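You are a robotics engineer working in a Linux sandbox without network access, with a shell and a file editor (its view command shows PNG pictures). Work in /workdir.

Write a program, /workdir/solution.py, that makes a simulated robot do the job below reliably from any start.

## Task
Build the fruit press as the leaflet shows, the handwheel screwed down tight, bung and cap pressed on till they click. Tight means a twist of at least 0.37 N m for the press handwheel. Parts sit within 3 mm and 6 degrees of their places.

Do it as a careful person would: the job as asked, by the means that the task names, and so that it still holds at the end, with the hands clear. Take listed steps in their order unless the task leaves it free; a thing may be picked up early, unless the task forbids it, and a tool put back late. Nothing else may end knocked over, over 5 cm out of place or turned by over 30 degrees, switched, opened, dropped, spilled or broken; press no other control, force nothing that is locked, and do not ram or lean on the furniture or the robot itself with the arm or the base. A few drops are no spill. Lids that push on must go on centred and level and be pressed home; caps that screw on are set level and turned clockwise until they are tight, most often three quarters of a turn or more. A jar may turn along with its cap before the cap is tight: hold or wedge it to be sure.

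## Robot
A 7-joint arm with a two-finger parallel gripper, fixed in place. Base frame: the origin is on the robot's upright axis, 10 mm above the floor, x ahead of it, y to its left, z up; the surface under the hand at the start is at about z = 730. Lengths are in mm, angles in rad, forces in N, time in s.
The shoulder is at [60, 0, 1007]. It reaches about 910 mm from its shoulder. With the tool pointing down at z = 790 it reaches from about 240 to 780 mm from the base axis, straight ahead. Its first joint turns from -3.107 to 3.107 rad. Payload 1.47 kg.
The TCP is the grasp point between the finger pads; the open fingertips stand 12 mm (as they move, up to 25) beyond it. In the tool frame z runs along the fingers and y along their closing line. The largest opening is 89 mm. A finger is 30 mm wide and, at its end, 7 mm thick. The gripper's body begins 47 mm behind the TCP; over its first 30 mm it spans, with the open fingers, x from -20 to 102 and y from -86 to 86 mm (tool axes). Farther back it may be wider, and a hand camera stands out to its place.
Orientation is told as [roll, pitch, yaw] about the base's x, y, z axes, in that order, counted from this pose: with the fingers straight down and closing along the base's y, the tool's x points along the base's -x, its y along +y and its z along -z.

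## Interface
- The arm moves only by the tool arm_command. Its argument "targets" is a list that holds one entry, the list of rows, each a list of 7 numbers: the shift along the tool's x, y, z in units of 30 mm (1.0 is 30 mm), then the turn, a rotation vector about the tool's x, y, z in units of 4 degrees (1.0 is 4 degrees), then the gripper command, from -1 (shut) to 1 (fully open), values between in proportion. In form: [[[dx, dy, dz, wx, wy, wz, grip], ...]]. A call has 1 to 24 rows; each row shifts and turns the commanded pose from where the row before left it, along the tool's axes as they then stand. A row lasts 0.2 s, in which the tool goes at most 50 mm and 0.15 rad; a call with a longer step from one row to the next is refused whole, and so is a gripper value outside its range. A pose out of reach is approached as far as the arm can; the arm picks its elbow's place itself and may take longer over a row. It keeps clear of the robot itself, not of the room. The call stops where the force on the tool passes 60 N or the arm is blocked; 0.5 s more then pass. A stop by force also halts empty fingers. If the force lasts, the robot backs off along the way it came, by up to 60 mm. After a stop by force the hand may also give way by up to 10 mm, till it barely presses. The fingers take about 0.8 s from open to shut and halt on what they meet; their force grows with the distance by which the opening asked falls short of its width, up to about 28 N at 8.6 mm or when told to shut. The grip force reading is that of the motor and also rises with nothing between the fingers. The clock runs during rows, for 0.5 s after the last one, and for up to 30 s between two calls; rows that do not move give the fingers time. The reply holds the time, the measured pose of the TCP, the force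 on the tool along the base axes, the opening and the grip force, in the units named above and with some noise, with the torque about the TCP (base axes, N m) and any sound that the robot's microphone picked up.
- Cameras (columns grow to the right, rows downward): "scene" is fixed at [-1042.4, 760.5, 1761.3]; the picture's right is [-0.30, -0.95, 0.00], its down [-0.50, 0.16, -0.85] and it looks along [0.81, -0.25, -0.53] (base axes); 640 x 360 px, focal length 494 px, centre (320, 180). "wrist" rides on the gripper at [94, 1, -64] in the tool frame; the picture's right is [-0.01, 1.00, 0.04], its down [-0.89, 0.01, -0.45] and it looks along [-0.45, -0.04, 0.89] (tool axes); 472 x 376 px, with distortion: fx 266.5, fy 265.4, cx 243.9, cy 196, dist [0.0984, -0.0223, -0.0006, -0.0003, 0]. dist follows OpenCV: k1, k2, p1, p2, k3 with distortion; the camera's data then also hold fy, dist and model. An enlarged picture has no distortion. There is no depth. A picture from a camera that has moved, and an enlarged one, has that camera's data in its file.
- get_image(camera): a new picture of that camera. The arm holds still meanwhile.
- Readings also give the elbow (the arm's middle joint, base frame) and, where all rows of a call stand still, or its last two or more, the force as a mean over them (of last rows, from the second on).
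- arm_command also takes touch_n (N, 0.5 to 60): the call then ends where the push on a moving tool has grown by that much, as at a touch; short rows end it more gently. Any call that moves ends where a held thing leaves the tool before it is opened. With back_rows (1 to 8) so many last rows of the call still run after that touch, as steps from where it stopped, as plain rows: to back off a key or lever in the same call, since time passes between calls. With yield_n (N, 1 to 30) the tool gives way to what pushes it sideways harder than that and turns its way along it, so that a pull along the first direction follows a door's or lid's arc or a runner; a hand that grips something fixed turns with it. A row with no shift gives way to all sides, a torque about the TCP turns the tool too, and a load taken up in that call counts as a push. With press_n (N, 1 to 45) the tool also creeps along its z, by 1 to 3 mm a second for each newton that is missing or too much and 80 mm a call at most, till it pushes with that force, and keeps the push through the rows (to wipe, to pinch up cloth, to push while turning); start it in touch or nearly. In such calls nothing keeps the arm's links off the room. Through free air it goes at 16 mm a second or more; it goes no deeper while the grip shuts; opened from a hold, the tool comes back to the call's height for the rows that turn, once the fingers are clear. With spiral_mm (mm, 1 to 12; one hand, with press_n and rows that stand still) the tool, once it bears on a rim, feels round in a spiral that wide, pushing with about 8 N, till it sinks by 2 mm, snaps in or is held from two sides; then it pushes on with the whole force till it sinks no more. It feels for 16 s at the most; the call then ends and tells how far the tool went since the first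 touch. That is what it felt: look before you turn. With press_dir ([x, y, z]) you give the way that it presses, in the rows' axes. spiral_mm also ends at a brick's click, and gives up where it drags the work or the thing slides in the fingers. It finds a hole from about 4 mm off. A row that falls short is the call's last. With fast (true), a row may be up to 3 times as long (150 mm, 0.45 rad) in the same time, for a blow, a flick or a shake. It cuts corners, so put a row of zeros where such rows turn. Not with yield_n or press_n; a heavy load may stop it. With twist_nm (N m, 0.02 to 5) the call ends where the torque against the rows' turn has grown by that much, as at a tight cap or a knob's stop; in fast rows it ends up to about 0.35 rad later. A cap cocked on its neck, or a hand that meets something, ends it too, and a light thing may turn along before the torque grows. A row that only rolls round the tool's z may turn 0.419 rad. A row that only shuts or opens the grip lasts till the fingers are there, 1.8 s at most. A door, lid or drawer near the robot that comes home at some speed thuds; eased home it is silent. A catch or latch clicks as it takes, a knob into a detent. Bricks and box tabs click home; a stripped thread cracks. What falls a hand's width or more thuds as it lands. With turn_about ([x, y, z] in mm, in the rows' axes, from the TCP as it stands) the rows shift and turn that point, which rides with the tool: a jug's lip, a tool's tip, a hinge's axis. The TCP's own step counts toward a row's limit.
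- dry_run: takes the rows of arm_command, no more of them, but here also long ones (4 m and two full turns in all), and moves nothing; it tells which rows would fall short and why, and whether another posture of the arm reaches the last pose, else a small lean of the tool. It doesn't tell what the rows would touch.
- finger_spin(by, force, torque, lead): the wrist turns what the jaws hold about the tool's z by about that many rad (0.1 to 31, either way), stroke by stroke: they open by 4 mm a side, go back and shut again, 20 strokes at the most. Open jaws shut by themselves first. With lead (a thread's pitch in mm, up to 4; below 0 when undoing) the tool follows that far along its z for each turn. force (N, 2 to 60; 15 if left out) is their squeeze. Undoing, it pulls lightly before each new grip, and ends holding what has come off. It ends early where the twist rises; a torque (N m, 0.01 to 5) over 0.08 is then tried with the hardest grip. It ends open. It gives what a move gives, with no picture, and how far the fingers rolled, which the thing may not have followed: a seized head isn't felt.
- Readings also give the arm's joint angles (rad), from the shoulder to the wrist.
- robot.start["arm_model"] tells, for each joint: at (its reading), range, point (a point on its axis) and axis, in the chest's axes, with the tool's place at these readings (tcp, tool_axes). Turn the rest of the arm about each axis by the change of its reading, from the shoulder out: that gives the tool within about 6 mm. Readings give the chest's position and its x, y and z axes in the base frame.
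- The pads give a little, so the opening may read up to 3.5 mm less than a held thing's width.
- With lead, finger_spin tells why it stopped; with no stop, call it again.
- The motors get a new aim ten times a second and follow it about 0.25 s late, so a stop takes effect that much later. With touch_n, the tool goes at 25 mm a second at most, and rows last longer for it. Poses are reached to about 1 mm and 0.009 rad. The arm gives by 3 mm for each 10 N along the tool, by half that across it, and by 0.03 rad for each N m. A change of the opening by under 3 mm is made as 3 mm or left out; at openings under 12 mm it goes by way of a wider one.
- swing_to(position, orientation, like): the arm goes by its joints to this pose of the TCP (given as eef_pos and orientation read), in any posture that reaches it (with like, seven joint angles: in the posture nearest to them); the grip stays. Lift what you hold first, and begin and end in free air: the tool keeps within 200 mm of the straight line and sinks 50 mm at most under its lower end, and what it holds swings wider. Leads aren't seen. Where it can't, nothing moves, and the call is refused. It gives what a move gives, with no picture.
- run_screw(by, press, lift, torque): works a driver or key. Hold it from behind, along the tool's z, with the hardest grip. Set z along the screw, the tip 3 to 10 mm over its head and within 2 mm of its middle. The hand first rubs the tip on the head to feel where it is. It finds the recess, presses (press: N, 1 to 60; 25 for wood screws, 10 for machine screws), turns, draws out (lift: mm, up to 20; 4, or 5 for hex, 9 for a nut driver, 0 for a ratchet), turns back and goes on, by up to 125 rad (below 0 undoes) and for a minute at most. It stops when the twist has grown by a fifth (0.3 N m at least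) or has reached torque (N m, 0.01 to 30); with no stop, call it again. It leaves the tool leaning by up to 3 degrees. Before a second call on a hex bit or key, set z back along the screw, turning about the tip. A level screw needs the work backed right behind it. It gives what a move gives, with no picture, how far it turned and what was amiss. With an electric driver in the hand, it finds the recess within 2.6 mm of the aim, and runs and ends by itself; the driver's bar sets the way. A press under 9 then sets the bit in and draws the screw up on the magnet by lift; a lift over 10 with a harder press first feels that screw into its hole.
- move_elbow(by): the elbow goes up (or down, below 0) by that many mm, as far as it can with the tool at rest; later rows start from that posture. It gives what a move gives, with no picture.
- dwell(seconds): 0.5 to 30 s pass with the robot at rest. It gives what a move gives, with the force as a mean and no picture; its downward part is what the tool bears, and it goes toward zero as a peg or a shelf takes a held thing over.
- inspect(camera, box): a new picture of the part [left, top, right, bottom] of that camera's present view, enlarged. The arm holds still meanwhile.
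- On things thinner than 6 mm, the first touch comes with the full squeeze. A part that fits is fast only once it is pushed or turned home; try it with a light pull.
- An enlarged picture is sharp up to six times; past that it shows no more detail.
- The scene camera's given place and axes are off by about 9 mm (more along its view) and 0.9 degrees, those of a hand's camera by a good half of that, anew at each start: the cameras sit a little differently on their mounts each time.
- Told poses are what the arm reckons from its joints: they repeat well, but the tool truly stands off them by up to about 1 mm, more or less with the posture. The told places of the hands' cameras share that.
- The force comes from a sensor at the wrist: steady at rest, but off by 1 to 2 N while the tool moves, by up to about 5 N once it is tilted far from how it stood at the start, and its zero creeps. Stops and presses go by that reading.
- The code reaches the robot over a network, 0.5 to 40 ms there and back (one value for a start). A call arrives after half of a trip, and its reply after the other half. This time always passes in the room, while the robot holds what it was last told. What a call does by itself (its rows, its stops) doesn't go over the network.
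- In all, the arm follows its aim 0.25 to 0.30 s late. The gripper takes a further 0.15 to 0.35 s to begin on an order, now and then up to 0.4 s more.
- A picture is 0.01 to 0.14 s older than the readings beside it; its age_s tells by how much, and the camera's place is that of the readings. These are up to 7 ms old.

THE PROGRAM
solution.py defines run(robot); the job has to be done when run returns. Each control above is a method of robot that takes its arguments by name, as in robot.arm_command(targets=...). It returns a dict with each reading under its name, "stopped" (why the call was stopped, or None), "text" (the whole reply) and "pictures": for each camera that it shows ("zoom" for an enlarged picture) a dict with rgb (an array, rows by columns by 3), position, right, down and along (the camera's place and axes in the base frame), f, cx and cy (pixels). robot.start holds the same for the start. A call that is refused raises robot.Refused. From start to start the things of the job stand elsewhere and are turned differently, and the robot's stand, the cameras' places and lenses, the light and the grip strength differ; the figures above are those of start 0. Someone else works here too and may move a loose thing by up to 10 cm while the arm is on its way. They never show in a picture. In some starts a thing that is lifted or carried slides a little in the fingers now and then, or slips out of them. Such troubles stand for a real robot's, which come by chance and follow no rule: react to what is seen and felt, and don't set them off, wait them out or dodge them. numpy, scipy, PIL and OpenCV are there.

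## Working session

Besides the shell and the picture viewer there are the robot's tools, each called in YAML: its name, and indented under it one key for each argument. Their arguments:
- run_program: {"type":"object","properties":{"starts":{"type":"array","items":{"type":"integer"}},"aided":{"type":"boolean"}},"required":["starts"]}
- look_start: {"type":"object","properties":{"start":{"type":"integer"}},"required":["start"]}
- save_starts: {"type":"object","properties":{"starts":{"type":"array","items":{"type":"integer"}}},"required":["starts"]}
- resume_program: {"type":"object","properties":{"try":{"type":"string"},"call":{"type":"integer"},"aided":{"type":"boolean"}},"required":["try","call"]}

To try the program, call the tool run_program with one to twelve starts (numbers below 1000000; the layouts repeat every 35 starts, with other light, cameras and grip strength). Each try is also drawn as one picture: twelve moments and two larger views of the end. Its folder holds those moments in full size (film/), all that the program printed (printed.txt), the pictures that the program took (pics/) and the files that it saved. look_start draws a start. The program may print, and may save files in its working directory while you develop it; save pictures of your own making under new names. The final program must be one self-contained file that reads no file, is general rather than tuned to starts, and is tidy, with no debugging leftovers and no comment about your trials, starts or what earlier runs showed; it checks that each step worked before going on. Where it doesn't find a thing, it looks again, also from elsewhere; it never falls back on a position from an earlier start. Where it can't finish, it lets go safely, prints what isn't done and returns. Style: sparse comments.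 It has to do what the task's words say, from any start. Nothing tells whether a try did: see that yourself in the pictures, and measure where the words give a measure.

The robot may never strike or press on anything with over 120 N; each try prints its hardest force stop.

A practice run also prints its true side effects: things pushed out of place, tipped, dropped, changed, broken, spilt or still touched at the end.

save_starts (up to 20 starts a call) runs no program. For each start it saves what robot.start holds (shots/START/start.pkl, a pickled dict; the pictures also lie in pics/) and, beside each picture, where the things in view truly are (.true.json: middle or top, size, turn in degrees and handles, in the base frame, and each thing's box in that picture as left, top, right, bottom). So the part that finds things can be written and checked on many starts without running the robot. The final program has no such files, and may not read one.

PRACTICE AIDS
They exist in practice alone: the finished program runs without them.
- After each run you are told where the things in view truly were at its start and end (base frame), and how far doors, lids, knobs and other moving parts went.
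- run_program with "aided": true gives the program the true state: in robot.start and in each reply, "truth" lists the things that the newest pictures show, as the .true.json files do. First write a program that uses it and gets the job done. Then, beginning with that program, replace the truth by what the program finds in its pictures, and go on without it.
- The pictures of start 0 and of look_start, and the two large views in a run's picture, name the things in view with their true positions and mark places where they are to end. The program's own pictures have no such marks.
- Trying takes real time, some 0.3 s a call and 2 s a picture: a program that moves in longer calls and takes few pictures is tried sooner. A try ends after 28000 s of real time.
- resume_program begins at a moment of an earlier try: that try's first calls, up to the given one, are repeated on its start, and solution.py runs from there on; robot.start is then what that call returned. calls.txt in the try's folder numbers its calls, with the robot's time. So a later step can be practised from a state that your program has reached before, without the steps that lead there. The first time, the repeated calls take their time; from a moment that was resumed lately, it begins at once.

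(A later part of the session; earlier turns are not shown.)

```bash
cd /workdir && cat dev/src/a_geom.py dev/src/b_arm.py dev/src/c_view.py
```

```text
"""Builds the fruit press: bung, grid, staves, hoop, plate, blocks, thrust ring, handwheel, cap.

Lengths are in mm, angles in rad. The hand camera is calibrated on the table's grain, every
part is found by fitting its outline, and moves are checked against a model of the table top.
"""
import collections
import functools
import itertools

import cv2
import numpy as np
from scipy.ndimage import maximum_filter1d
from scipy.optimize import least_squares
from scipy.spatial.transform import Rotation

UP = np.array([0.0, 0.0, 1.0])
SHOULDER = np.array([60.0, 0.0, 1007.0])
JOINT_STIFFNESS = np.array([1.5e6, 1.0e6, 0.8e6])
FINGERS_DOWN = np.diag([-1.0, 1.0, -1.0])
DEG = np.pi / 180
CORNERS = np.array(list(itertools.product((-1, 1), repeat=3)))
np.set_printoptions(suppress=True, linewidth=170, precision=1)  #dbg


class Trouble(Exception):
    """A step did not work."""


class Dropped(Trouble):
    """The held part left the fingers."""


class OutOfReach(Trouble):
    """The arm could not get there."""


class Missing(Trouble):
    """A part is not where it was."""


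def unit(v):
    return v / np.maximum(np.linalg.norm(v, axis=-1, keepdims=True), 1e-9)


def wrap(angle):
    return (angle + np.pi) % (2 * np.pi) - np.pi


def heading(angle):
    return np.stack([np.cos(angle), np.sin(angle), np.zeros_like(angle, float)], -1)


def turn(vector):
    return cv2.Rodrigues(np.array(vector, float))[0]


def turn_vector(matrix):
    return Rotation.from_matrix(matrix).as_rotvec()


def yawed(angle):
    return turn([0, 0, angle])


def swing(a, b):
    """The shortest rotation vector that takes direction a to direction b."""
    axis = np.cross(a, b)
    return unit(axis) * np.arctan2(np.linalg.norm(axis), a @ b)


def azimuth(p):
    return np.arctan2(p[1] - SHOULDER[1], p[0] - SHOULDER[0])


def apart(a, b):
    return np.linalg.norm((a - b)[..., :2], axis=-1)


def polar(angle, radius, z):
    return SHOULDER * [1, 1, 0] + radius * heading(angle) + z * UP


class Pose:
    def __init__(self, p=(0, 0, 0), R=np.eye(3)):
        self.p, self.R = np.array(p, float), R

    def __matmul__(self, other):
        if isinstance(other, Pose):
            return Pose(self @ other.p, self.R @ other.R)
        return np.asarray(other) @ self.R.T + self.p

    def __add__(self, shift):
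        return Pose(self.p + shift, self.R)

    def inv(self):
        return Pose(-self.R.T @ self.p, self.R.T)

    @property
    def yaw(self):
        return np.arctan2(self.R[1, 0], self.R[0, 0])

    @property
    def tilt(self):
        return np.arccos(np.clip(self.R[2, 2], -1, 1))


def hand_axes(yaw, lean=0.0):
    """Tool axes with the camera toward yaw; a positive lean raises the camera."""
    return yawed(yaw + np.pi) @ turn([0, lean, 0]) @ FINGERS_DOWN


def to_arm_coordinates(pose):
    """Azimuth, radius, height, roll and tilt, in which straight paths avoid the wrist's stop."""
    angle, tilt = azimuth(pose.p), swing(-UP, pose.R[:, 2])
    roll = wrap(Pose(R=turn(-tilt) @ pose.R).yaw - angle)
    return np.r_[angle, apart(pose.p, SHOULDER), pose.p[2], roll, (yawed(-angle) @ tilt)[:2]]


def from_arm_coordinates(c):
    return Pose(polar(*c[:3]), turn(yawed(c[0]) @ [c[4], c[5], 0]) @ hand_axes(c[0] + c[3]))


def wrist_centre(pose):
    flange = pose.p - 247 * pose.R[:, 2]
    across = heading(azimuth(flange) + np.pi / 2)
    return flange - 76 * unit(np.cross(pose.R[:, 2], across))


def stretch(pose):
    return np.linalg.norm(wrist_centre(pose) - SHOULDER)


def in_reach(pose, limit=640):
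    wrist = wrist_centre(pose) - SHOULDER
    return 235 < np.linalg.norm(wrist) < limit and np.hypot(*wrist[:2]) > 190 and abs(to_arm_coordinates(pose)[3]) < 2.55


def within_reach(c):
    """The pose at these arm coordinates, moved in or out as far as the arm needs."""
    for _ in range(60):
        pose = from_arm_coordinates(c)
        far, near = stretch(pose) > 642, apart(wrist_centre(pose), SHOULDER) < 190
        if not far and not near:
            break
        c[1] += -5 if far else 5
    return pose


def upright_posture(pose):
    """Rough joint angles that reach the pose with the elbow straight up."""
    upper, fore, upper_bend, fore_bend = 297.7, 351.2, 0.177, 0.2225
    wrist, c = wrist_centre(pose) - SHOULDER, to_arm_coordinates(pose)
    span = min(np.linalg.norm(wrist), upper + fore - 1)
    shoulder = (np.arctan2(np.hypot(*wrist[:2]), wrist[2]) - upper_bend
                - np.arccos((upper ** 2 + span ** 2 - fore ** 2) / (2 * upper * span)))
    elbow = np.arccos((span ** 2 - upper ** 2 - fore ** 2) / (2 * upper * fore)) + upper_bend + fore_bend
    return np.array([np.arctan2(wrist[1], wrist[0]), shoulder, 0, elbow, 0, np.pi - shoulder - elbow + c[5], -c[3]])
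class Arm:
    """Turns poses into rows, and keeps an estimate of the pose that the arm was last told."""

    def __init__(self, robot):
        self.robot = robot
        self.grip = 1.0
        self.heard = ""
        self.read(robot.start)
        self.resync()

    def read(self, reply):
        self.reply = reply
        axes = Rotation.from_euler("xyz", reply["orientation"]).as_matrix() @ FINGERS_DOWN
        self.pose = Pose(reply["eef_pos"], axes)
        self.width = reply["width"]
        self.force = np.array(reply.get("mean force", reply["ft_force"]))
        self.heard += reply.get("heard") or ""
        if reply.get("stopped") and "as was asked" not in reply["stopped"]: print("   STOPPED", reply["t"], reply["stopped"][:90], self.pose.p, [f.name for f in traceback.extract_stack()[-6:-1]])  #dbg
        if reply.get("heard"): print("   heard", reply["heard"], reply["t"])  #dbg
        return reply

    def resync(self):
        self.aim, self.shift_doubt, self.turn_doubt = self.pose, 1.0, 1.0

    def rows(self, poses, step, angle):
        rows, at = [], self.aim
        for pose in poses:
            shift, spin = pose.p - at.p, turn_vector(at.R.T @ pose.R)
            n = int(max(np.linalg.norm(shift) / step, np.linalg.norm(spin) / angle)) + 1
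            for k in range(n):
                along = (at.R @ turn(spin * k / n)).T @ shift / n
                rows.append(np.r_[along / 30, spin / n / (4 * DEG), self.grip].tolist())
            at = pose
        return rows

    def can_follow(self, poses):
        picks = np.unique(np.linspace(0, len(poses) - 1, 24).round().astype(int))
        try:
            reply = self.robot.dry_run(targets=[self.rows([poses[k] for k in picks], 4000, 7)])
        except self.robot.Refused:
            return False
        text = reply["text"]
        if "would fall short" in text: print("   dry", text[text.find("("):][:130])  #dbg
        return "would fall short" not in text or ("joint 1 at" in text and "another posture" in text)

    def send(self, rows, **options):
        """Runs rows and returns why they stopped, if they did."""
        for k in range(0, len(rows), 24):
            reply = self.read(self.robot.arm_command(targets=[rows[k:k + 24]], **options))
            why = reply["stopped"]
            if why and "left the tool" in why:
                self.resync()
                raise Dropped("it slipped out of the fingers")
            if why or "out of reach" in reply["text"]:
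                return why or "out of reach"
        return None

    def follow(self, poses, step=30.0):
        """Moves through free air."""
        way = np.linalg.norm(poses[-1].p - self.aim.p)
        why = self.send(self.rows(poses, step, 0.14))
        if why:
            self.resync()
            print("   follow stopped:", self.reply["text"][:400])  #dbg
            raise (Trouble if "force" in why or "blocked" in why else OutOfReach)(why)
        goal = poses[-1]
        self.shift_doubt += self.turn_doubt * (way / 150) ** 2 + 0.02
        self.turn_doubt += 0.01
        self.shift_doubt += 10 * (np.linalg.norm(self.pose.p - goal.p) > 2.5)
        self.turn_doubt += 10 * (np.linalg.norm(turn_vector(self.pose.R @ goal.R.T)) > 0.02)
        self.shift_doubt /= 1 + self.shift_doubt
        self.turn_doubt /= 1 + self.turn_doubt
        self.aim = Pose(goal.p + self.shift_doubt * (self.pose.p - goal.p),
                        turn(self.turn_doubt * turn_vector(self.pose.R @ goal.R.T)) @ goal.R)

    def straighten(self):
        """Brings the elbow upright while the tool stays put."""
        angles = Rotation.from_matrix(self.aim.R @ FINGERS_DOWN).as_euler("xyz")
        try:
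            self.read(self.robot.swing_to(position=self.aim.p.tolist(), orientation=angles.tolist(),
                                          like=upright_posture(self.aim).tolist()))
        except self.robot.Refused:
            return
        self.resync()

    def lift_elbow(self):
        try:
            self.read(self.robot.move_elbow(by=200))
        except self.robot.Refused:
            pass

    def feel(self, shift, force, step=4.9):
        """Moves straight until the push grows by force; tells whether it touched."""
        start, way = self.aim, unit(shift)
        why = self.send(self.rows([start + shift], step, 1), touch_n=force)
        self.aim = start + (way * ((self.pose.p - start.p) @ way) if why else shift)
        if why and "as much as was asked" not in why:
            self.resync()
            raise Trouble(why)
        return bool(why)

    def press(self, force, rows=4, **options):
        """Pushes straight down with that force, aiming inward by as much as the joints give outward."""
        across = heading(azimuth(self.pose.p) + np.pi / 2)
        levers = np.cross(across, self.pose.p - [SHOULDER, self.reply["elbow"], wrist_centre(self.pose)])
        way = -unit(levers.T @ (levers[:, 2] / JOINT_STIFFNESS) + 0.3 * UP)
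        self.send([[0] * 6 + [self.grip]] * rows, press_n=float(np.clip(-way[2] * force, 1, 45)),
                  press_dir=(way @ self.aim.R).tolist(), **options)
        self.resync_loaded()

    def resync_loaded(self):
        self.resync()
        self.aim, self.shift_doubt = self.pose + -self.force * [0.25, 0.25, 0.45], 10.0

    def ease(self):
        """Takes a push back."""
        for _ in range(4):
            self.press(1)
            if self.force[2] < 5:
                break

    def jaws(self, opening):
        self.grip = float(np.clip(opening / 44.5 - 1, -1, 1))
        self.read(self.robot.arm_command(targets=[[[0] * 6 + [self.grip]]]))

    def rest(self):
        self.read(self.robot.dwell(seconds=0.5))

    def twist(self):
        readings = []
        for _ in range(2):
            self.rest()
            readings.append(self.reply["moment"][2])
        return np.mean(readings)
def camera_pose(picture):
    u, _, v = np.linalg.svd(np.array([picture["right"], picture["down"], picture["along"]]).T)
    return Pose(picture["position"], u @ v)


class View:
    """An undistorted picture with its camera."""

    def __init__(self, picture, correction):
        self.rgb = picture["rgb"]
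        self.f, self.centre = picture["f"], np.array([picture["cx"], picture["cy"]]) - 0.5
        self.told = camera_pose(picture)
        self.camera = self.told @ correction
        self.tone = np.log(cv2.GaussianBlur(self.rgb.astype(np.float32), (0, 0), 0.8) + 20)
        self.clear = np.zeros(self.rgb.shape[:2], np.uint8)
        self.clear[2:-2, 2:-2] = 1

    def project(self, points):
        c = (points - self.camera.p) @ self.camera.R
        return c[..., :2] / np.maximum(c[..., 2:], 1.0) * self.f + self.centre

    def at_pixels(self, uv):
        """Log colours at a 2-D array of pixels, and where these are usable."""
        uv = uv.astype(np.float32)
        return (cv2.remap(self.tone, uv, None, cv2.INTER_LINEAR, borderMode=cv2.BORDER_REPLICATE),
                cv2.remap(self.clear, uv, None, cv2.INTER_NEAREST) > 0)

    def sample(self, points):
        return self.at_pixels(self.project(points))

    def hide(self, corners):
        outline = cv2.convexHull(self.project(corners).clip(-2e4, 2e4).astype(np.int32))
        cv2.fillConvexPoly(self.clear, outline, 0)


class HandCamera:
    def __init__(self, arm):
        self.arm = arm
        self.lens = arm.robot.start["pictures"]["wrist"]
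        self.told_mount = arm.pose.inv() @ camera_pose(self.lens)
        self.correction = Pose()

    @property
    def mount(self):
        return self.told_mount @ self.correction

    def standpoint(self, target, distance, roll, slant=0.0):
        """The tool pose that shows target clear of the fingers, slant away from straight down."""
        axes = hand_axes(azimuth(target) + roll, 0.3 + slant)
        ray = np.array([-np.sin(0.3), 0, np.cos(0.3)])
        return Pose(target - axes @ (self.mount.p + distance * ray), axes)

    def take(self, box=(0, 0, 1, 1)):
        height, width = self.lens["rgb"].shape[:2]
        box = (np.clip(box, 0, 1) * [width, height, width, height]).round().astype(int).tolist()
        picture = self.arm.robot.inspect(camera="wrist", box=box)["pictures"]["zoom"]
        view = View(picture, self.correction)
        view.tool = view.told @ self.told_mount.inv()
        for solid in finger_solids(self.arm.width):
            view.hide(view.tool @ solid.corners(1.0 if self.correction.p.any() else 7.0))
        return view

    def zoom(self, target, radius):
        c = (self.arm.pose @ self.mount).inv() @ target
        size = np.array(self.lens["rgb"].shape[1::-1])
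        depth = max(c[2], 30.0)
        half = max(self.lens["f"] * radius * np.linalg.norm(c) / depth ** 2, 31)
        middle = c[:2] / depth * self.lens["f"] + [self.lens["cx"], self.lens["cy"]]
        middle = np.clip(middle, 20, size - 20)
        return self.take(np.r_[(middle - half) / size, (middle + half) / size])


def level_grid(low, high, pitch, z):
    x, y = np.meshgrid(np.arange(low[0], high[0], pitch), np.arange(low[1], high[1], pitch))
    return np.dstack([x, y, np.full_like(x, z)])


def blur(image, sigma):
    return cv2.GaussianBlur(image, (0, 0), sigma)


def grain_matches(views, centre, z, search):
    """Pairs of camera rays that show the same patch of the table."""
    pitch, half = 1.3, 12
    reach = half + search
    grid = level_grid(centre - 340, centre + 340, pitch, z)
    grains = []
    for view in views:
        tone, usable = view.sample(grid)
        band = blur(tone.mean(2), 0.6) - blur(tone.mean(2), 3)
        usable = cv2.erode(usable.astype(np.uint8), np.ones((2 * half + 3,) * 2, np.uint8))
        usable = np.pad(usable[reach:-reach, reach:-reach], reach)
        grains.append((band / np.sqrt(blur(band * band, 4) + 1e-4), usable))
    matches = []
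    for i, (a, usable) in enumerate(grains):
        spots = cv2.goodFeaturesToTrack(a, 90, 0.05, 18, mask=usable, blockSize=15)
        for x, y in [] if spots is None else spots[:, 0].astype(int):
            patch = a[y - half:y + half + 1, x - half:x + half + 1]
            for j, (b, seen) in enumerate(grains):
                if i == j or not seen[y, x]:
                    continue
                window = b[y - reach:y + reach + 1, x - reach:x + reach + 1]
                score = cv2.matchTemplate(window, patch, cv2.TM_CCOEFF_NORMED)
                _, best, _, (u, v) = cv2.minMaxLoc(score)
                if best < 0.65 or min(u, v) == 0 or max(u, v) == 2 * search:
                    continue
                before, after = score[[v, v - 1], [u - 1, u]], score[[v, v + 1], [u + 1, u]]
                peak = [u, v] + (after - before) / (4 * best - 2 * (after + before) + 1e-9)
                other = grid[y, x] + pitch * np.r_[peak - search, 0]
                matches.append([i, j, *(views[i].camera.inv() @ grid[y, x]), *(views[j].camera.inv() @ other)])
    return np.array(matches)


def calibrate(views, centre, z):
    """The camera's true seat on the hand and the table's height, from overlapping views."""
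    told_p, told_R = np.array([v.told.p for v in views]), np.array([v.told.R for v in views])
    x = guess = np.r_[np.zeros(6), z]
    spread = np.array([5, 5, 5, 0.01, 0.01, 0.01, 20])

    def gaps(x):
        places, axes = told_p + told_R @ x[:3], told_R @ turn(x[3:6])
        hits, heights = [], 0
        for side in (0, 1):
            k = matches[:, side].astype(int)
            rays = np.einsum("nij,nj->ni", axes[k], matches[:, 2 + 3 * side:5 + 3 * side])
            hits.append(places[k, :2] + rays[:, :2] * (x[6] - places[k, 2:]) / rays[:, 2:])
            heights = heights + places[k, 2:] - x[6]
        return np.r_[((hits[0] - hits[1]) * 800 / heights).ravel(), (x - guess) / spread]

    for search, tolerances in ((22, (6, 1.5)), (6, (0.8,)), (3, (0.4,))):
        matches = grain_matches(views, centre, x[6], search)
        if len(matches) < 60:
            raise Trouble("the table shows too little to calibrate the camera")
        for tolerance in tolerances:
            x = least_squares(gaps, x, loss="cauchy", f_scale=tolerance, x_scale=spread).x
        correction = Pose(x[:3], turn(x[3:6]))
        for view in views:
            view.camera = view.told @ correction
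    print("cal", len(matches), x * [1, 1, 1, 1e3, 1e3, 1e3, 1], round(np.median(abs(gaps(x))), 2))  #dbg
    return correction, x[6]


def redness(tone):
    return tone[..., 0] - tone[..., 1]


def reddest_disc(views, z):
    """Roughly where the press's tray is, and how well it stands out."""
    grid = level_grid([-300, -950], [1000, 950], 5.0, z)
    total, count = 0, 1e-3
    for view in views:
        tone, usable = view.sample(grid)
        if usable.any():
            red = redness(tone) - np.median(redness(tone)[usable])
            total, count = total + usable * red.clip(0, 0.7), count + usable
    disc = cv2.getStructuringElement(cv2.MORPH_ELLIPSE, (43, 43)).astype(float)
    score = cv2.filter2D(total / count, -1, disc / disc.sum())
    score[abs(apart(grid, SHOULDER) - 550) > 300] = 0
    _, best, _, (x, y) = cv2.minMaxLoc(score)
    return grid[y, x], best
```

```bash
cd /workdir && cat dev/src/d_solids.py dev/src/e_find.py dev/src/f_bench.py
```

```text
class Box:
    def __init__(self, low, high):
        self.middle = (np.array(low, float) + high) / 2
        self.half = abs(self.middle - low)

    def corners(self, grow=0.0):
        return self.middle + (self.half + grow) * CORNERS

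    def distance(self, points):
        d = abs(points - self.middle) - self.half
        return np.linalg.norm(d.clip(0), axis=-1) + d.max(-1).clip(None, 0)

    def surface(self, spacing):
        steps = [np.linspace(-1, 1, int(2 * half / spacing) + 2) for half in self.half]
        lattice = np.array(list(itertools.product(*steps)))
        return self.middle + self.half * lattice[abs(lattice).max(1) == 1]

    def edges(self, eye, spacing):
        """Rows of point and direction along the edges."""
        rows = []
        for axis, along in enumerate(np.eye(3)):
            starts = self.corners()[CORNERS[:, axis] < 0]
            length = 2 * self.half[axis]
            points = (starts[:, None] + fractions(length, spacing) * length * along).reshape(-1, 3)
            rows.append(np.hstack([points, 0 * points + along]))
        return np.vstack(rows)


class Tube:
    def __init__(self, outer, inner, bottom, top):
        self.outer, self.inner, self.bottom, self.top = outer, inner, bottom, top

    def distance(self, points):
        r, z = np.hypot(points[..., 0], points[..., 1]), points[..., 2]
        across = np.maximum(r - self.outer, self.inner - r) if self.inner else r - self.outer
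        along = np.maximum(z - self.top, self.bottom - z)
        return np.hypot(across.clip(0), along.clip(0)) + np.maximum(across, along).clip(None, 0)

    def edges(self, eye, spacing):
        rows = []
        for r, z in itertools.product({self.outer, self.inner} - {0}, (self.bottom, self.top)):
            a = 2 * np.pi * fractions(2 * np.pi * r, spacing)[:, 0]
            rows.append(np.c_[r * heading(a) + z * UP, heading(a + np.pi / 2)])
        if np.hypot(*eye[:2]) > self.outer:
            z = self.bottom + (self.top - self.bottom) * fractions(self.top - self.bottom, spacing)
            for side in (-1, 1):
                a = np.arctan2(eye[1], eye[0]) + side * np.arccos(self.outer / np.hypot(*eye[:2]))
                rows.append(np.c_[self.outer * heading(a) + z * UP, 0 * z + UP])
        return np.vstack(rows)


class Copies:
    """A solid put at a pose, and repeated evenly round the z axis."""

    def __init__(self, solid, pose=Pose(), count=1):
        self.solid, self.pose, self.count = solid, pose, count

    def distance(self, points):
        if self.count > 1:
            angle = wrap(np.arctan2(points[..., 1], points[..., 0]) * self.count) / self.count
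            points = np.hypot(points[..., :1], points[..., 1:2]) * heading(angle) + points * UP
        return self.solid.distance(self.pose.inv() @ points)

    def edges(self, eye, spacing):
        rows = []
        for k in range(self.count):
            pose = Pose(R=yawed(2 * np.pi * k / self.count)) @ self.pose
            own = self.solid.edges(pose.inv() @ eye, spacing)
            rows.append(np.c_[pose @ own[:, :3], own[:, 3:] @ pose.R.T])
        return np.vstack(rows)


def fractions(length, spacing):
    n = int(length / spacing) + 1
    return (np.arange(n)[:, None] + 0.5) / n


# Shapes at the kit's nominal size; the true size is measured on the base.
FLOOR, SOCKET_TOP, DRAIN_TOP, HOOP_SEAT, STAVE_TOP, SPINDLE_TOP = 33.0, 47.0, 42.7, 105.5, 123.0, 188.0
SOCKET_RADIUS, DRAIN_RADIUS = 57.0, 84.0
RACK_SLOTS = [np.array([x, y, 6.0]) for x in (-84, -42, 0, 42, 84) for y in (-32, 32)]
STAVE = Box([-4.7, -13.7, 0.3], [4.7, 13.7, 89.7])
RACK = Box([-105, -64, 0], [105, 64, 22])
SHAPES = {
    "base": [Tube(106.6, 100.7, 28, 51.5), Tube(103, 0, 29, FLOOR), Tube(6, 0, 30, 186.6), Tube(4.6, 0, 180, SPINDLE_TOP),
             Copies(Tube(11.1, 8.55, 30, DRAIN_TOP), Pose([DRAIN_RADIUS, 0, 0])),
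             *[Copies(Box([x0, y0, 30], [x1, y1, SOCKET_TOP]), count=10) for x0, x1, y0, y1 in
               ((62.8, 67.2, -8.7, 8.7), (47, 51.4, -8.7, 8.7), (53, 61, 14.9, 17.3), (53, 61, -17.3, -14.9))]],
    "bung": [Tube(10.35, 0, 9, 36), Tube(8, 0, 1.2, 38), Tube(6.8, 0, 0, 5)],
    "drain grid": [Tube(43.5, 9, 0, 2.6), Tube(11.8, 7, 0, 16)],
    "stave": [STAVE],
    "hoop": [Tube(65.5, 54.7, 17.5, 20.5), Tube(69, 65, 0, 18)],
    "pressing plate": [Tube(48, 12, 0, 13), Tube(17.4, 6.7, 0, 60)],
    "block": [Tube(25.7, 6.8, 0, 20)],
    "thrust ring": [Tube(17, 6.6, 0, 8)],
    "handwheel": [Tube(13.7, 6.2, 0, 18), Copies(Tube(6.6, 0, 0, 18), Pose([21.3, 0, 0]), 6)],
    "cap": [Tube(10.8, 0, 0, 16.5), Tube(9.5, 0, 0, 18.8), Tube(1, 0, 0, 20)],
    "rack": [RACK],
    "full rack": [RACK, *[Copies(STAVE, Pose(slot)) for slot in RACK_SLOTS]],
    "leaflet": [Copies(Box([0, -240, 0], [5, 240, 340]), Pose(R=turn([0, 29 * DEG, 0]))), Box([100, -230, 0], [230, 230, 170])],
}


class Thing:
    def __init__(self, kind, pose, size):
        self.kind, self.pose, self.size = kind, pose, size
        self.solids = SHAPES[kind]
        self.frame = np.vstack([solid.edges(UP, 6.0)[:, :3] for solid in self.solids])
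        self.bounds = Box(self.frame.min(0), self.frame.max(0))
        self.mapped = None, None, None
        self.faint = False

    def at(self, points):
        return self.pose @ (self.size * np.asarray(points, float))

    @property
    def middle(self):
        return self.at(self.bounds.middle)

    @property
    def radius(self):
        return self.size * np.linalg.norm(self.frame - self.bounds.middle, axis=1).max()

    def distance(self, points):
        own = self.pose.inv() @ points / self.size
        return self.size * np.min([solid.distance(own) for solid in self.solids], axis=0)

    def outline(self, eye, spacing, others=()):
        """Points and directions of the edges that show from eye."""
        own_eye = self.pose.inv() @ eye / self.size
        edges = np.vstack([solid.edges(own_eye, spacing) for solid in self.solids])
        points, along = self.at(edges[:, :3]), edges[:, 3:] @ self.pose.R.T
        rays = unit(eye - points)
        shows = np.linalg.norm(np.cross(along, rays), axis=1) > 0.3
        for thing in (self, *others):
            nearest = ((thing.middle - points) * rays).sum(1)
            miss = np.linalg.norm(points + nearest[:, None] * rays - thing.middle, axis=1)
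            chord = np.sqrt((thing.radius ** 2 - miss ** 2).clip(0))
            way = (nearest - chord).clip(0)
            for k in range(30):
                live = np.flatnonzero(shows & (way < nearest + chord))
                if not len(live):
                    break
                gap = thing.distance(points[live] + way[live, None] * rays[live])
                shows[live] = gap > -0.1
                way[live] += np.maximum(gap + 0.3, 0.7 + 0.25 * k)
        return points[shows], along[shows]

    def heights(self):
        """The corner and the heights of a map of the thing from above, in cells of 1 mm."""
        if self.mapped[0] is not self.pose:
            points = self.at(self.frame)
            low, high = points.min(0), points.max(0)
            grid = level_grid((low - 20).round(), high + 20, 1.0, high[2])
            probes = grid.reshape(-1, 3)
            live = np.arange(len(probes))
            while len(live):
                gap = self.distance(probes[live])
                probes[live, 2] -= gap.clip(0)
                probes[live[probes[live, 2] < low[2]], 2] = 0
                live = live[(gap > 0.4) & (probes[live, 2] > 0)]
            self.mapped = self.pose, grid[0, 0, :2].astype(int), grid[..., 2].astype(np.float32)
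        return self.mapped[1:]


def fingertip(opening):
    """How far the fingertips stand beyond the TCP."""
    return float(np.interp(opening, [25, 50, 70, 89], [25.5, 23.3, 19.3, 12.9]))


def finger_solids(opening):
    tip, y = fingertip(opening), opening / 2
    parts = ((15, y, y + 7, tip - 18, tip), (16, y, y + 13, tip - 62, tip - 15),
             (17, y * 0.7, y + 26, tip - 75, tip - 42))
    return [Box([-x, side * y0, z0], [x, side * y1, z1]) for x, y0, y1, z0, z1 in parts for side in (-1, 1)]


@functools.lru_cache(None)
def hand_cloud(opening):
    """Points on the fingers, the gripper's body and the flange."""
    body = [Box([-21, -50, -46], [21, 50, -80]), Box([-38, -53, -100], [38, 53, -150]),
            Box([-58, -35, -73], [-20, 35, -118]), Box([-17, -opening / 2 - 40, -40], [17, opening / 2 + 40, -85]),
            Box([-48, -48, -150], [48, 48, -290])]
    return np.vstack([box.surface(4) for box in finger_solids(opening)] + [box.surface(9) for box in body])
class EdgeMap:
    """Edge directions on level planes over a patch of the table, fused from many views."""

    def __init__(self, views, low, high, table, pitch=1.5):
        self.grid, self.pitch, self.levels = level_grid(low, high, pitch, table), pitch, {}
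        self.views, self.windows = views, []
        for view in views:
            seen = view.sample(self.grid[::8, ::8])[1] | view.sample(self.grid[::8, ::8] + 100 * UP)[1]
            x, y, w, h = 8 * np.array(cv2.boundingRect(seen.astype(np.uint8)))
            if min(w, h) > 8:
                self.windows.append((view, np.s_[y:y + h, x:x + w]))

    def level(self, z):
        """Doubled edge angles as two channels, then the colour as three."""
        if z not in self.levels:
            total = np.zeros(self.grid.shape[:2] + (6,), np.float32)
            for view, window in self.windows:
                tone, usable = view.sample(self.grid[window] + z * UP)
                gx, gy = cv2.Sobel(tone, -1, 1, 0) / 4, cv2.Sobel(tone, -1, 0, 1) / 4
                xx, yy, xy = (np.einsum("ijk,ijk->ij", a, b) for a, b in ((gx, gx), (gy, gy), (gx, gy)))
                energy = np.maximum(xx + yy, 0.5 * cv2.dilate(xx + yy, None)) + 0.015
                usable = cv2.erode(usable.astype(np.float32), None)
                total[window] += usable[..., None] * np.dstack([(xx - yy) / energy, 2 * xy / energy, tone, usable])
            self.levels[z] = total[..., :5] / np.maximum(total[..., 5:], min(len(self.windows), 1.4) or 1)
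        return self.levels[z]

    def tint(self, colour, width):
        """From 0 to 1, how far patches up to that width stand out toward a colour."""
        kernel = np.ones((int(width / self.pitch),) * 2, np.uint8)
        image = blur(self.level(12)[..., 2:] @ colour, 3 / self.pitch)
        ground = cv2.morphologyEx(image, cv2.MORPH_OPEN, kernel)
        usual = np.median([np.median(view.tone[::8, ::8] @ colour) for view in self.views])
        excess = image - ground - (ground - usual - 0.4).clip(0)
        return blur(excess, width / self.pitch / 14).clip(0, 1) ** 2

    def correlate(self, image, points, weights):
        cells = points[:, :2] / self.pitch
        half = int(abs(cells).max()) + 2
        x, y = (cells.round().astype(int) + half).T
        result = []
        for channel, weight in zip(cv2.split(image), weights):
            kernel = np.zeros((2 * half + 1,) * 2, np.float32)
            np.add.at(kernel, (y, x), weight)
            result.append(cv2.filter2D(channel, -1, kernel, borderType=cv2.BORDER_CONSTANT))
        return result

    def match(self, points, along):
        """For each cell, how well an outline round the origin fits when shifted there."""
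        doubled = 2 * np.arctan2(along[:, 0], -along[:, 1])
        heights, score = 3 * (points[:, 2] / 3).round(), 0
        for z in np.unique(heights):
            here = heights == z
            if here.mean() > 0.04:
                weights = np.cos(doubled[here]), np.sin(doubled[here])
                score = score + sum(self.correlate(self.level(z)[..., :2], points[here], weights))
        return score / len(points)

    def candidates(self, model, yaws, count, weight=1.0):
        """The best places and their scores for a thing that rests as the model does."""
        points, along = model.outline(1e4 * UP, self.pitch)
        best, best_yaw = np.zeros(self.grid.shape[:2]), 0
        for yaw in yaws:
            score = self.match(points @ yawed(-yaw), along @ yawed(-yaw)) * weight
            best, best_yaw = np.maximum(best, score), np.where(score > best, yaw, best_yaw)
        found = []
        for _ in range(count):
            _, score, _, (x, y) = cv2.minMaxLoc(best)
            found.append((score, Thing(model.kind, Pose(self.grid[y, x], yawed(best_yaw[y, x])) @ model.pose, model.size)))
            cv2.circle(best, (x, y), int(15 / self.pitch), 0, -1)
        return found


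def edge_profiles(thing, view, reach, others):
    """Colour steps across the thing's outline, and how shift, turn and growth move that outline."""
    points, along = thing.outline(view.camera.p, 0.7 if thing.kind == "stave" else np.clip(thing.radius / 30, 1, 2.5), others)
    rays = unit(points - view.camera.p)
    across = unit(np.cross(rays, along))
    line = points[:, None] + np.linspace(-1.2, 1.2, 49)[:, None] * reach * across[:, None]
    if not len(points):
        return np.zeros((0, 41)), np.zeros((0, 7))
    tones, usable = zip(*[view.sample(line + step * along[:, None]) for step in (-0.8, -0.4, 0, 0.4, 0.8)])
    tone = cv2.GaussianBlur(np.mean(tones, 0), (7, 1), 1.2)
    lag = int(np.clip(round(10 / reach), 1, 4))
    steps = np.linalg.norm(np.roll(tone, lag, 1) - np.roll(tone, -lag, 1), axis=2)[:, 4:-4]
    arm = points - thing.pose.p
    motion = np.c_[across, np.cross(arm, across), (arm * across).sum(1)]
    keep = np.all(usable, axis=(0, 2))
    return steps[keep], motion[keep]


def fit(thing, views, freedom, reaches=(4, 2, 1.5), others=()):
    """Moves thing onto its edges in the views, and returns the share of its outline that shows.

    The rows of freedom are likely changes: shift, turn about the thing's origin and growth.
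    """
    views = [view for view in views if view.sample(thing.at(thing.frame)[None])[1].mean() > 0.1]
    if not views:
        return 0.0
    done, support = np.zeros(len(freedom)), 0.0
    random = np.random.default_rng(0)
    for reach in reaches:
        steps, motion = map(np.vstack, zip(*[edge_profiles(thing, view, reach, others) for view in views]))
        if len(steps) < 12:
            return 0.0
        slope, rows, pitch = motion @ freedom.T, np.arange(len(steps)), reach / 20
        merit = steps / (steps.max(1, keepdims=True) + 0.08)
        merit = np.pad(merit - merit.mean(1, keepdims=True), ((0, 0), (1, 1)))
        spread = np.linalg.cholesky(np.linalg.inv(slope.T @ slope / len(slope) * (4 / reach) ** 2 + np.eye(len(done))))
        some, x = rows[::len(rows) // 700 + 1], np.zeros(len(done))
        for scale in (1, 0.5, 0.2):
            trials = np.vstack([x, x + scale * random.normal(size=(500, len(x))) @ spread.T])
            cells = (slope[some] @ trials.T / pitch + 21.5).clip(0, 42).astype(int)
            x = trials[np.argmax(merit[some[:, None], cells].mean(0) - 0.002 * ((trials + done) ** 2).sum(1))]
        left, middle, right = steps[:, :-2], steps[:, 1:-1], steps[:, 2:]
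        places = pitch * (np.arange(-19, 20) + (right - left) / np.maximum(4 * middle - 2 * (left + right), 1e-6))
        peaks = ((middle > left) & (middle >= right)) * middle / (0.5 * middle.max(1, keepdims=True) + 0.5 * middle + 0.05)
        for _ in range(6):
            near = peaks / (1 + ((places - (slope @ x)[:, None]) / (0.3 * reach)) ** 2) ** 2
            pick = near.argmax(1)
            weighted = slope.T * near[rows, pick] * 200 / len(rows)
            x = np.linalg.solve(weighted @ slope + np.eye(len(x)), weighted @ places[rows, pick] - done)
        change, done, support = x @ freedom, done + x, near[rows, pick].mean()
        thing.pose = Pose(thing.pose.p + change[:3], turn(change[3:6]) @ thing.pose.R)
        thing.size *= 1 + change[6]
    return support


def freedom(level=0.0, height=0.0, tilt=0.0, yaw=0.0, growth=0.0):
    rows = np.diag([level, level, height, tilt, tilt, yaw, growth])
    return rows[rows.any(1)]
# The colour by which a part stands out from the table, and how wide that patch is at most.
TINTS = {"pressing plate": ((12, -12, 0), 120), "block": ((12, -12, 0), 65), "thrust ring": ((0, 5, -5), 50),
         "handwheel": ((-0.4,) * 3, 70), "bung": ((-0.35,) * 3, 45), "drain grid": ((-0.8,) * 3, 22),
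         "cap": ((1.6, -1.6, 0), 36)}
SYMMETRY = {"full rack": 2, "stave": 2, "handwheel": 6}


class Relief:
    """The heights of everything on the table, grown by a margin."""
    LOW, HIGH = np.array([-900, -1400]), np.array([1500, 1400])

    def __init__(self, things, table, margin):
        self.heights = np.full((self.HIGH - self.LOW)[::-1], table + 1, np.float32)
        kernel = cv2.getStructuringElement(cv2.MORPH_ELLIPSE, (2 * margin + 1,) * 2)
        for thing in things:
            corner, patch = thing.heights()
            x, y = corner - self.LOW
            window = self.heights[y:y + patch.shape[0], x:x + patch.shape[1]]
            np.maximum(window, cv2.dilate(patch, kernel) + margin, out=window)

    def overlap(self, points):
        """How far the points have to rise to be clear."""
        x, y = (points[:, :2].round().astype(int).clip(self.LOW, self.HIGH - 1) - self.LOW).T
        return (self.heights[y, x] - points[:, 2]).max()


class Bench:
    """What is known to be on the table."""

    def __init__(self):
        self.table, self.size, self.base, self.things = 740.0, 1.0, None, []

    def find_base(self, views, near):
        edges = EdgeMap(views, near - 140, near + 140, self.table)
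        close = apart(edges.grid, near) < 25
        sizes = np.arange(0.88, 1.12, 0.01)
        scores = [edges.candidates(Thing("base", Pose(), size), [0], 1, close)[0][0] for size in sizes]
        model = Thing("base", Pose(), sizes[np.argmax(scores)])
        score, self.base = edges.candidates(model, np.arange(0, 360, 2) * DEG, 1, close)[0]
        if score < 0.35:
            raise Trouble("the base was not found")
        fit(self.base, views, freedom(level=2, height=0.2, yaw=0.03, growth=0.01))
        self.size = self.base.size
        self.things = [self.base]

    def all(self, kind):
        return [thing for thing in self.things if thing.kind == kind]

    def relief(self, margin, without=()):
        return Relief([thing for thing in self.things if thing not in without], self.table, margin)

    def find_leaflet(self, views):
        """By its foot: a long step from wood to white behind the base."""
        centre = self.base.pose.p
        edges = EdgeMap(views, centre - 560, centre + 560, self.table, 3.0)
        white = edges.level(0)[..., 2:] @ np.float32([-0.5, 0, 1.5])
        seen = cv2.erode(np.float32(white > 1), np.ones((7, 7)))
        strip = np.array([[0, y, 0] for y in range(-189, 190, 3)])
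        best = -np.inf, None, None
        for yaw in azimuth(centre) + np.arange(-55, 56) * DEG:
            ahead, aside, _ = np.moveaxis((edges.grid - centre) @ yawed(yaw), 2, 0)
            taps = np.array([-7, -4, 4, 7])
            step = edges.correlate(white, taps[:, None] * heading(yaw), [np.sign(taps)])[0].clip(-1, 1) * seen
            line = edges.correlate(step, strip @ yawed(-yaw), [1 / len(strip)])[0]
            _, score, _, (x, y) = cv2.minMaxLoc(line * (abs(ahead - 215) < 110) * (abs(aside) < 200))
            if score > best[0]:
                best = score, Pose(edges.grid[y, x], yawed(yaw)), np.where(seen, step / score - 0.4, 0.01)
        _, pose, evidence = best
        along = np.arange(-300, 301, 3)
        x, y = ((pose @ (along[:, None] * [0, 1, 0]) - edges.grid[0, 0])[:, :2] / 3).round().astype(int).clip(0, len(seen) - 2).T
        total, widths = np.cumsum(evidence[y, x]), along[:, None] - along
        last, first = np.unravel_index(np.where(abs(widths - 420) < 45, total[:, None] - total, -np.inf).argmax(), widths.shape)
        self.things.append(Thing("leaflet", pose @ Pose([0, (along[first] + along[last]) / 2, 0]), (widths[last, first] + 16) / 480))

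    def spot(self, kind, edges, rest=np.eye(3), height=0.0, without=()):
        """A score and the likeliest place for such a thing, where no other is known to be."""
        model = Thing(kind, Pose(R=rest), self.size)
        model.pose += UP * (height - model.at(model.frame)[:, 2].min()) - model.middle * [1, 1, 0]
        narrow, wide = np.sort(np.ptp(model.at(model.frame)[:, :2], axis=0))
        x, y = np.moveaxis(edges.grid[..., :2].astype(int) - Relief.LOW, 2, 0)
        free = self.relief(0, without).heights[y, x] < self.table + height + 2
        room = cv2.distanceTransform(free.astype(np.uint8), cv2.DIST_L2, 5)
        weight = (room > 0.42 * narrow / edges.pitch) & (abs(apart(edges.grid, SHOULDER) - 580) < 370)
        if kind in TINTS:
            weight = weight * edges.tint(*TINTS[kind])
        lying = bool(model.pose.tilt > 1)
        span = 2 * np.pi / (1 if lying else SYMMETRY.get(kind, 360))
        found = []
        for score, thing in edges.candidates(model, np.arange(0, span, min(0.26, 16 / wide)), 3, weight):
            half_turn = Pose(thing.middle, yawed(np.pi)) @ Pose(-thing.middle)
            for twin in [thing] + lying * [Thing(kind, half_turn @ thing.pose, self.size)]:
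                found.append((score * fit(twin, edges.views, freedom(level=3, yaw=0.1)), twin))
        return max(found, key=lambda entry: entry[0])
```

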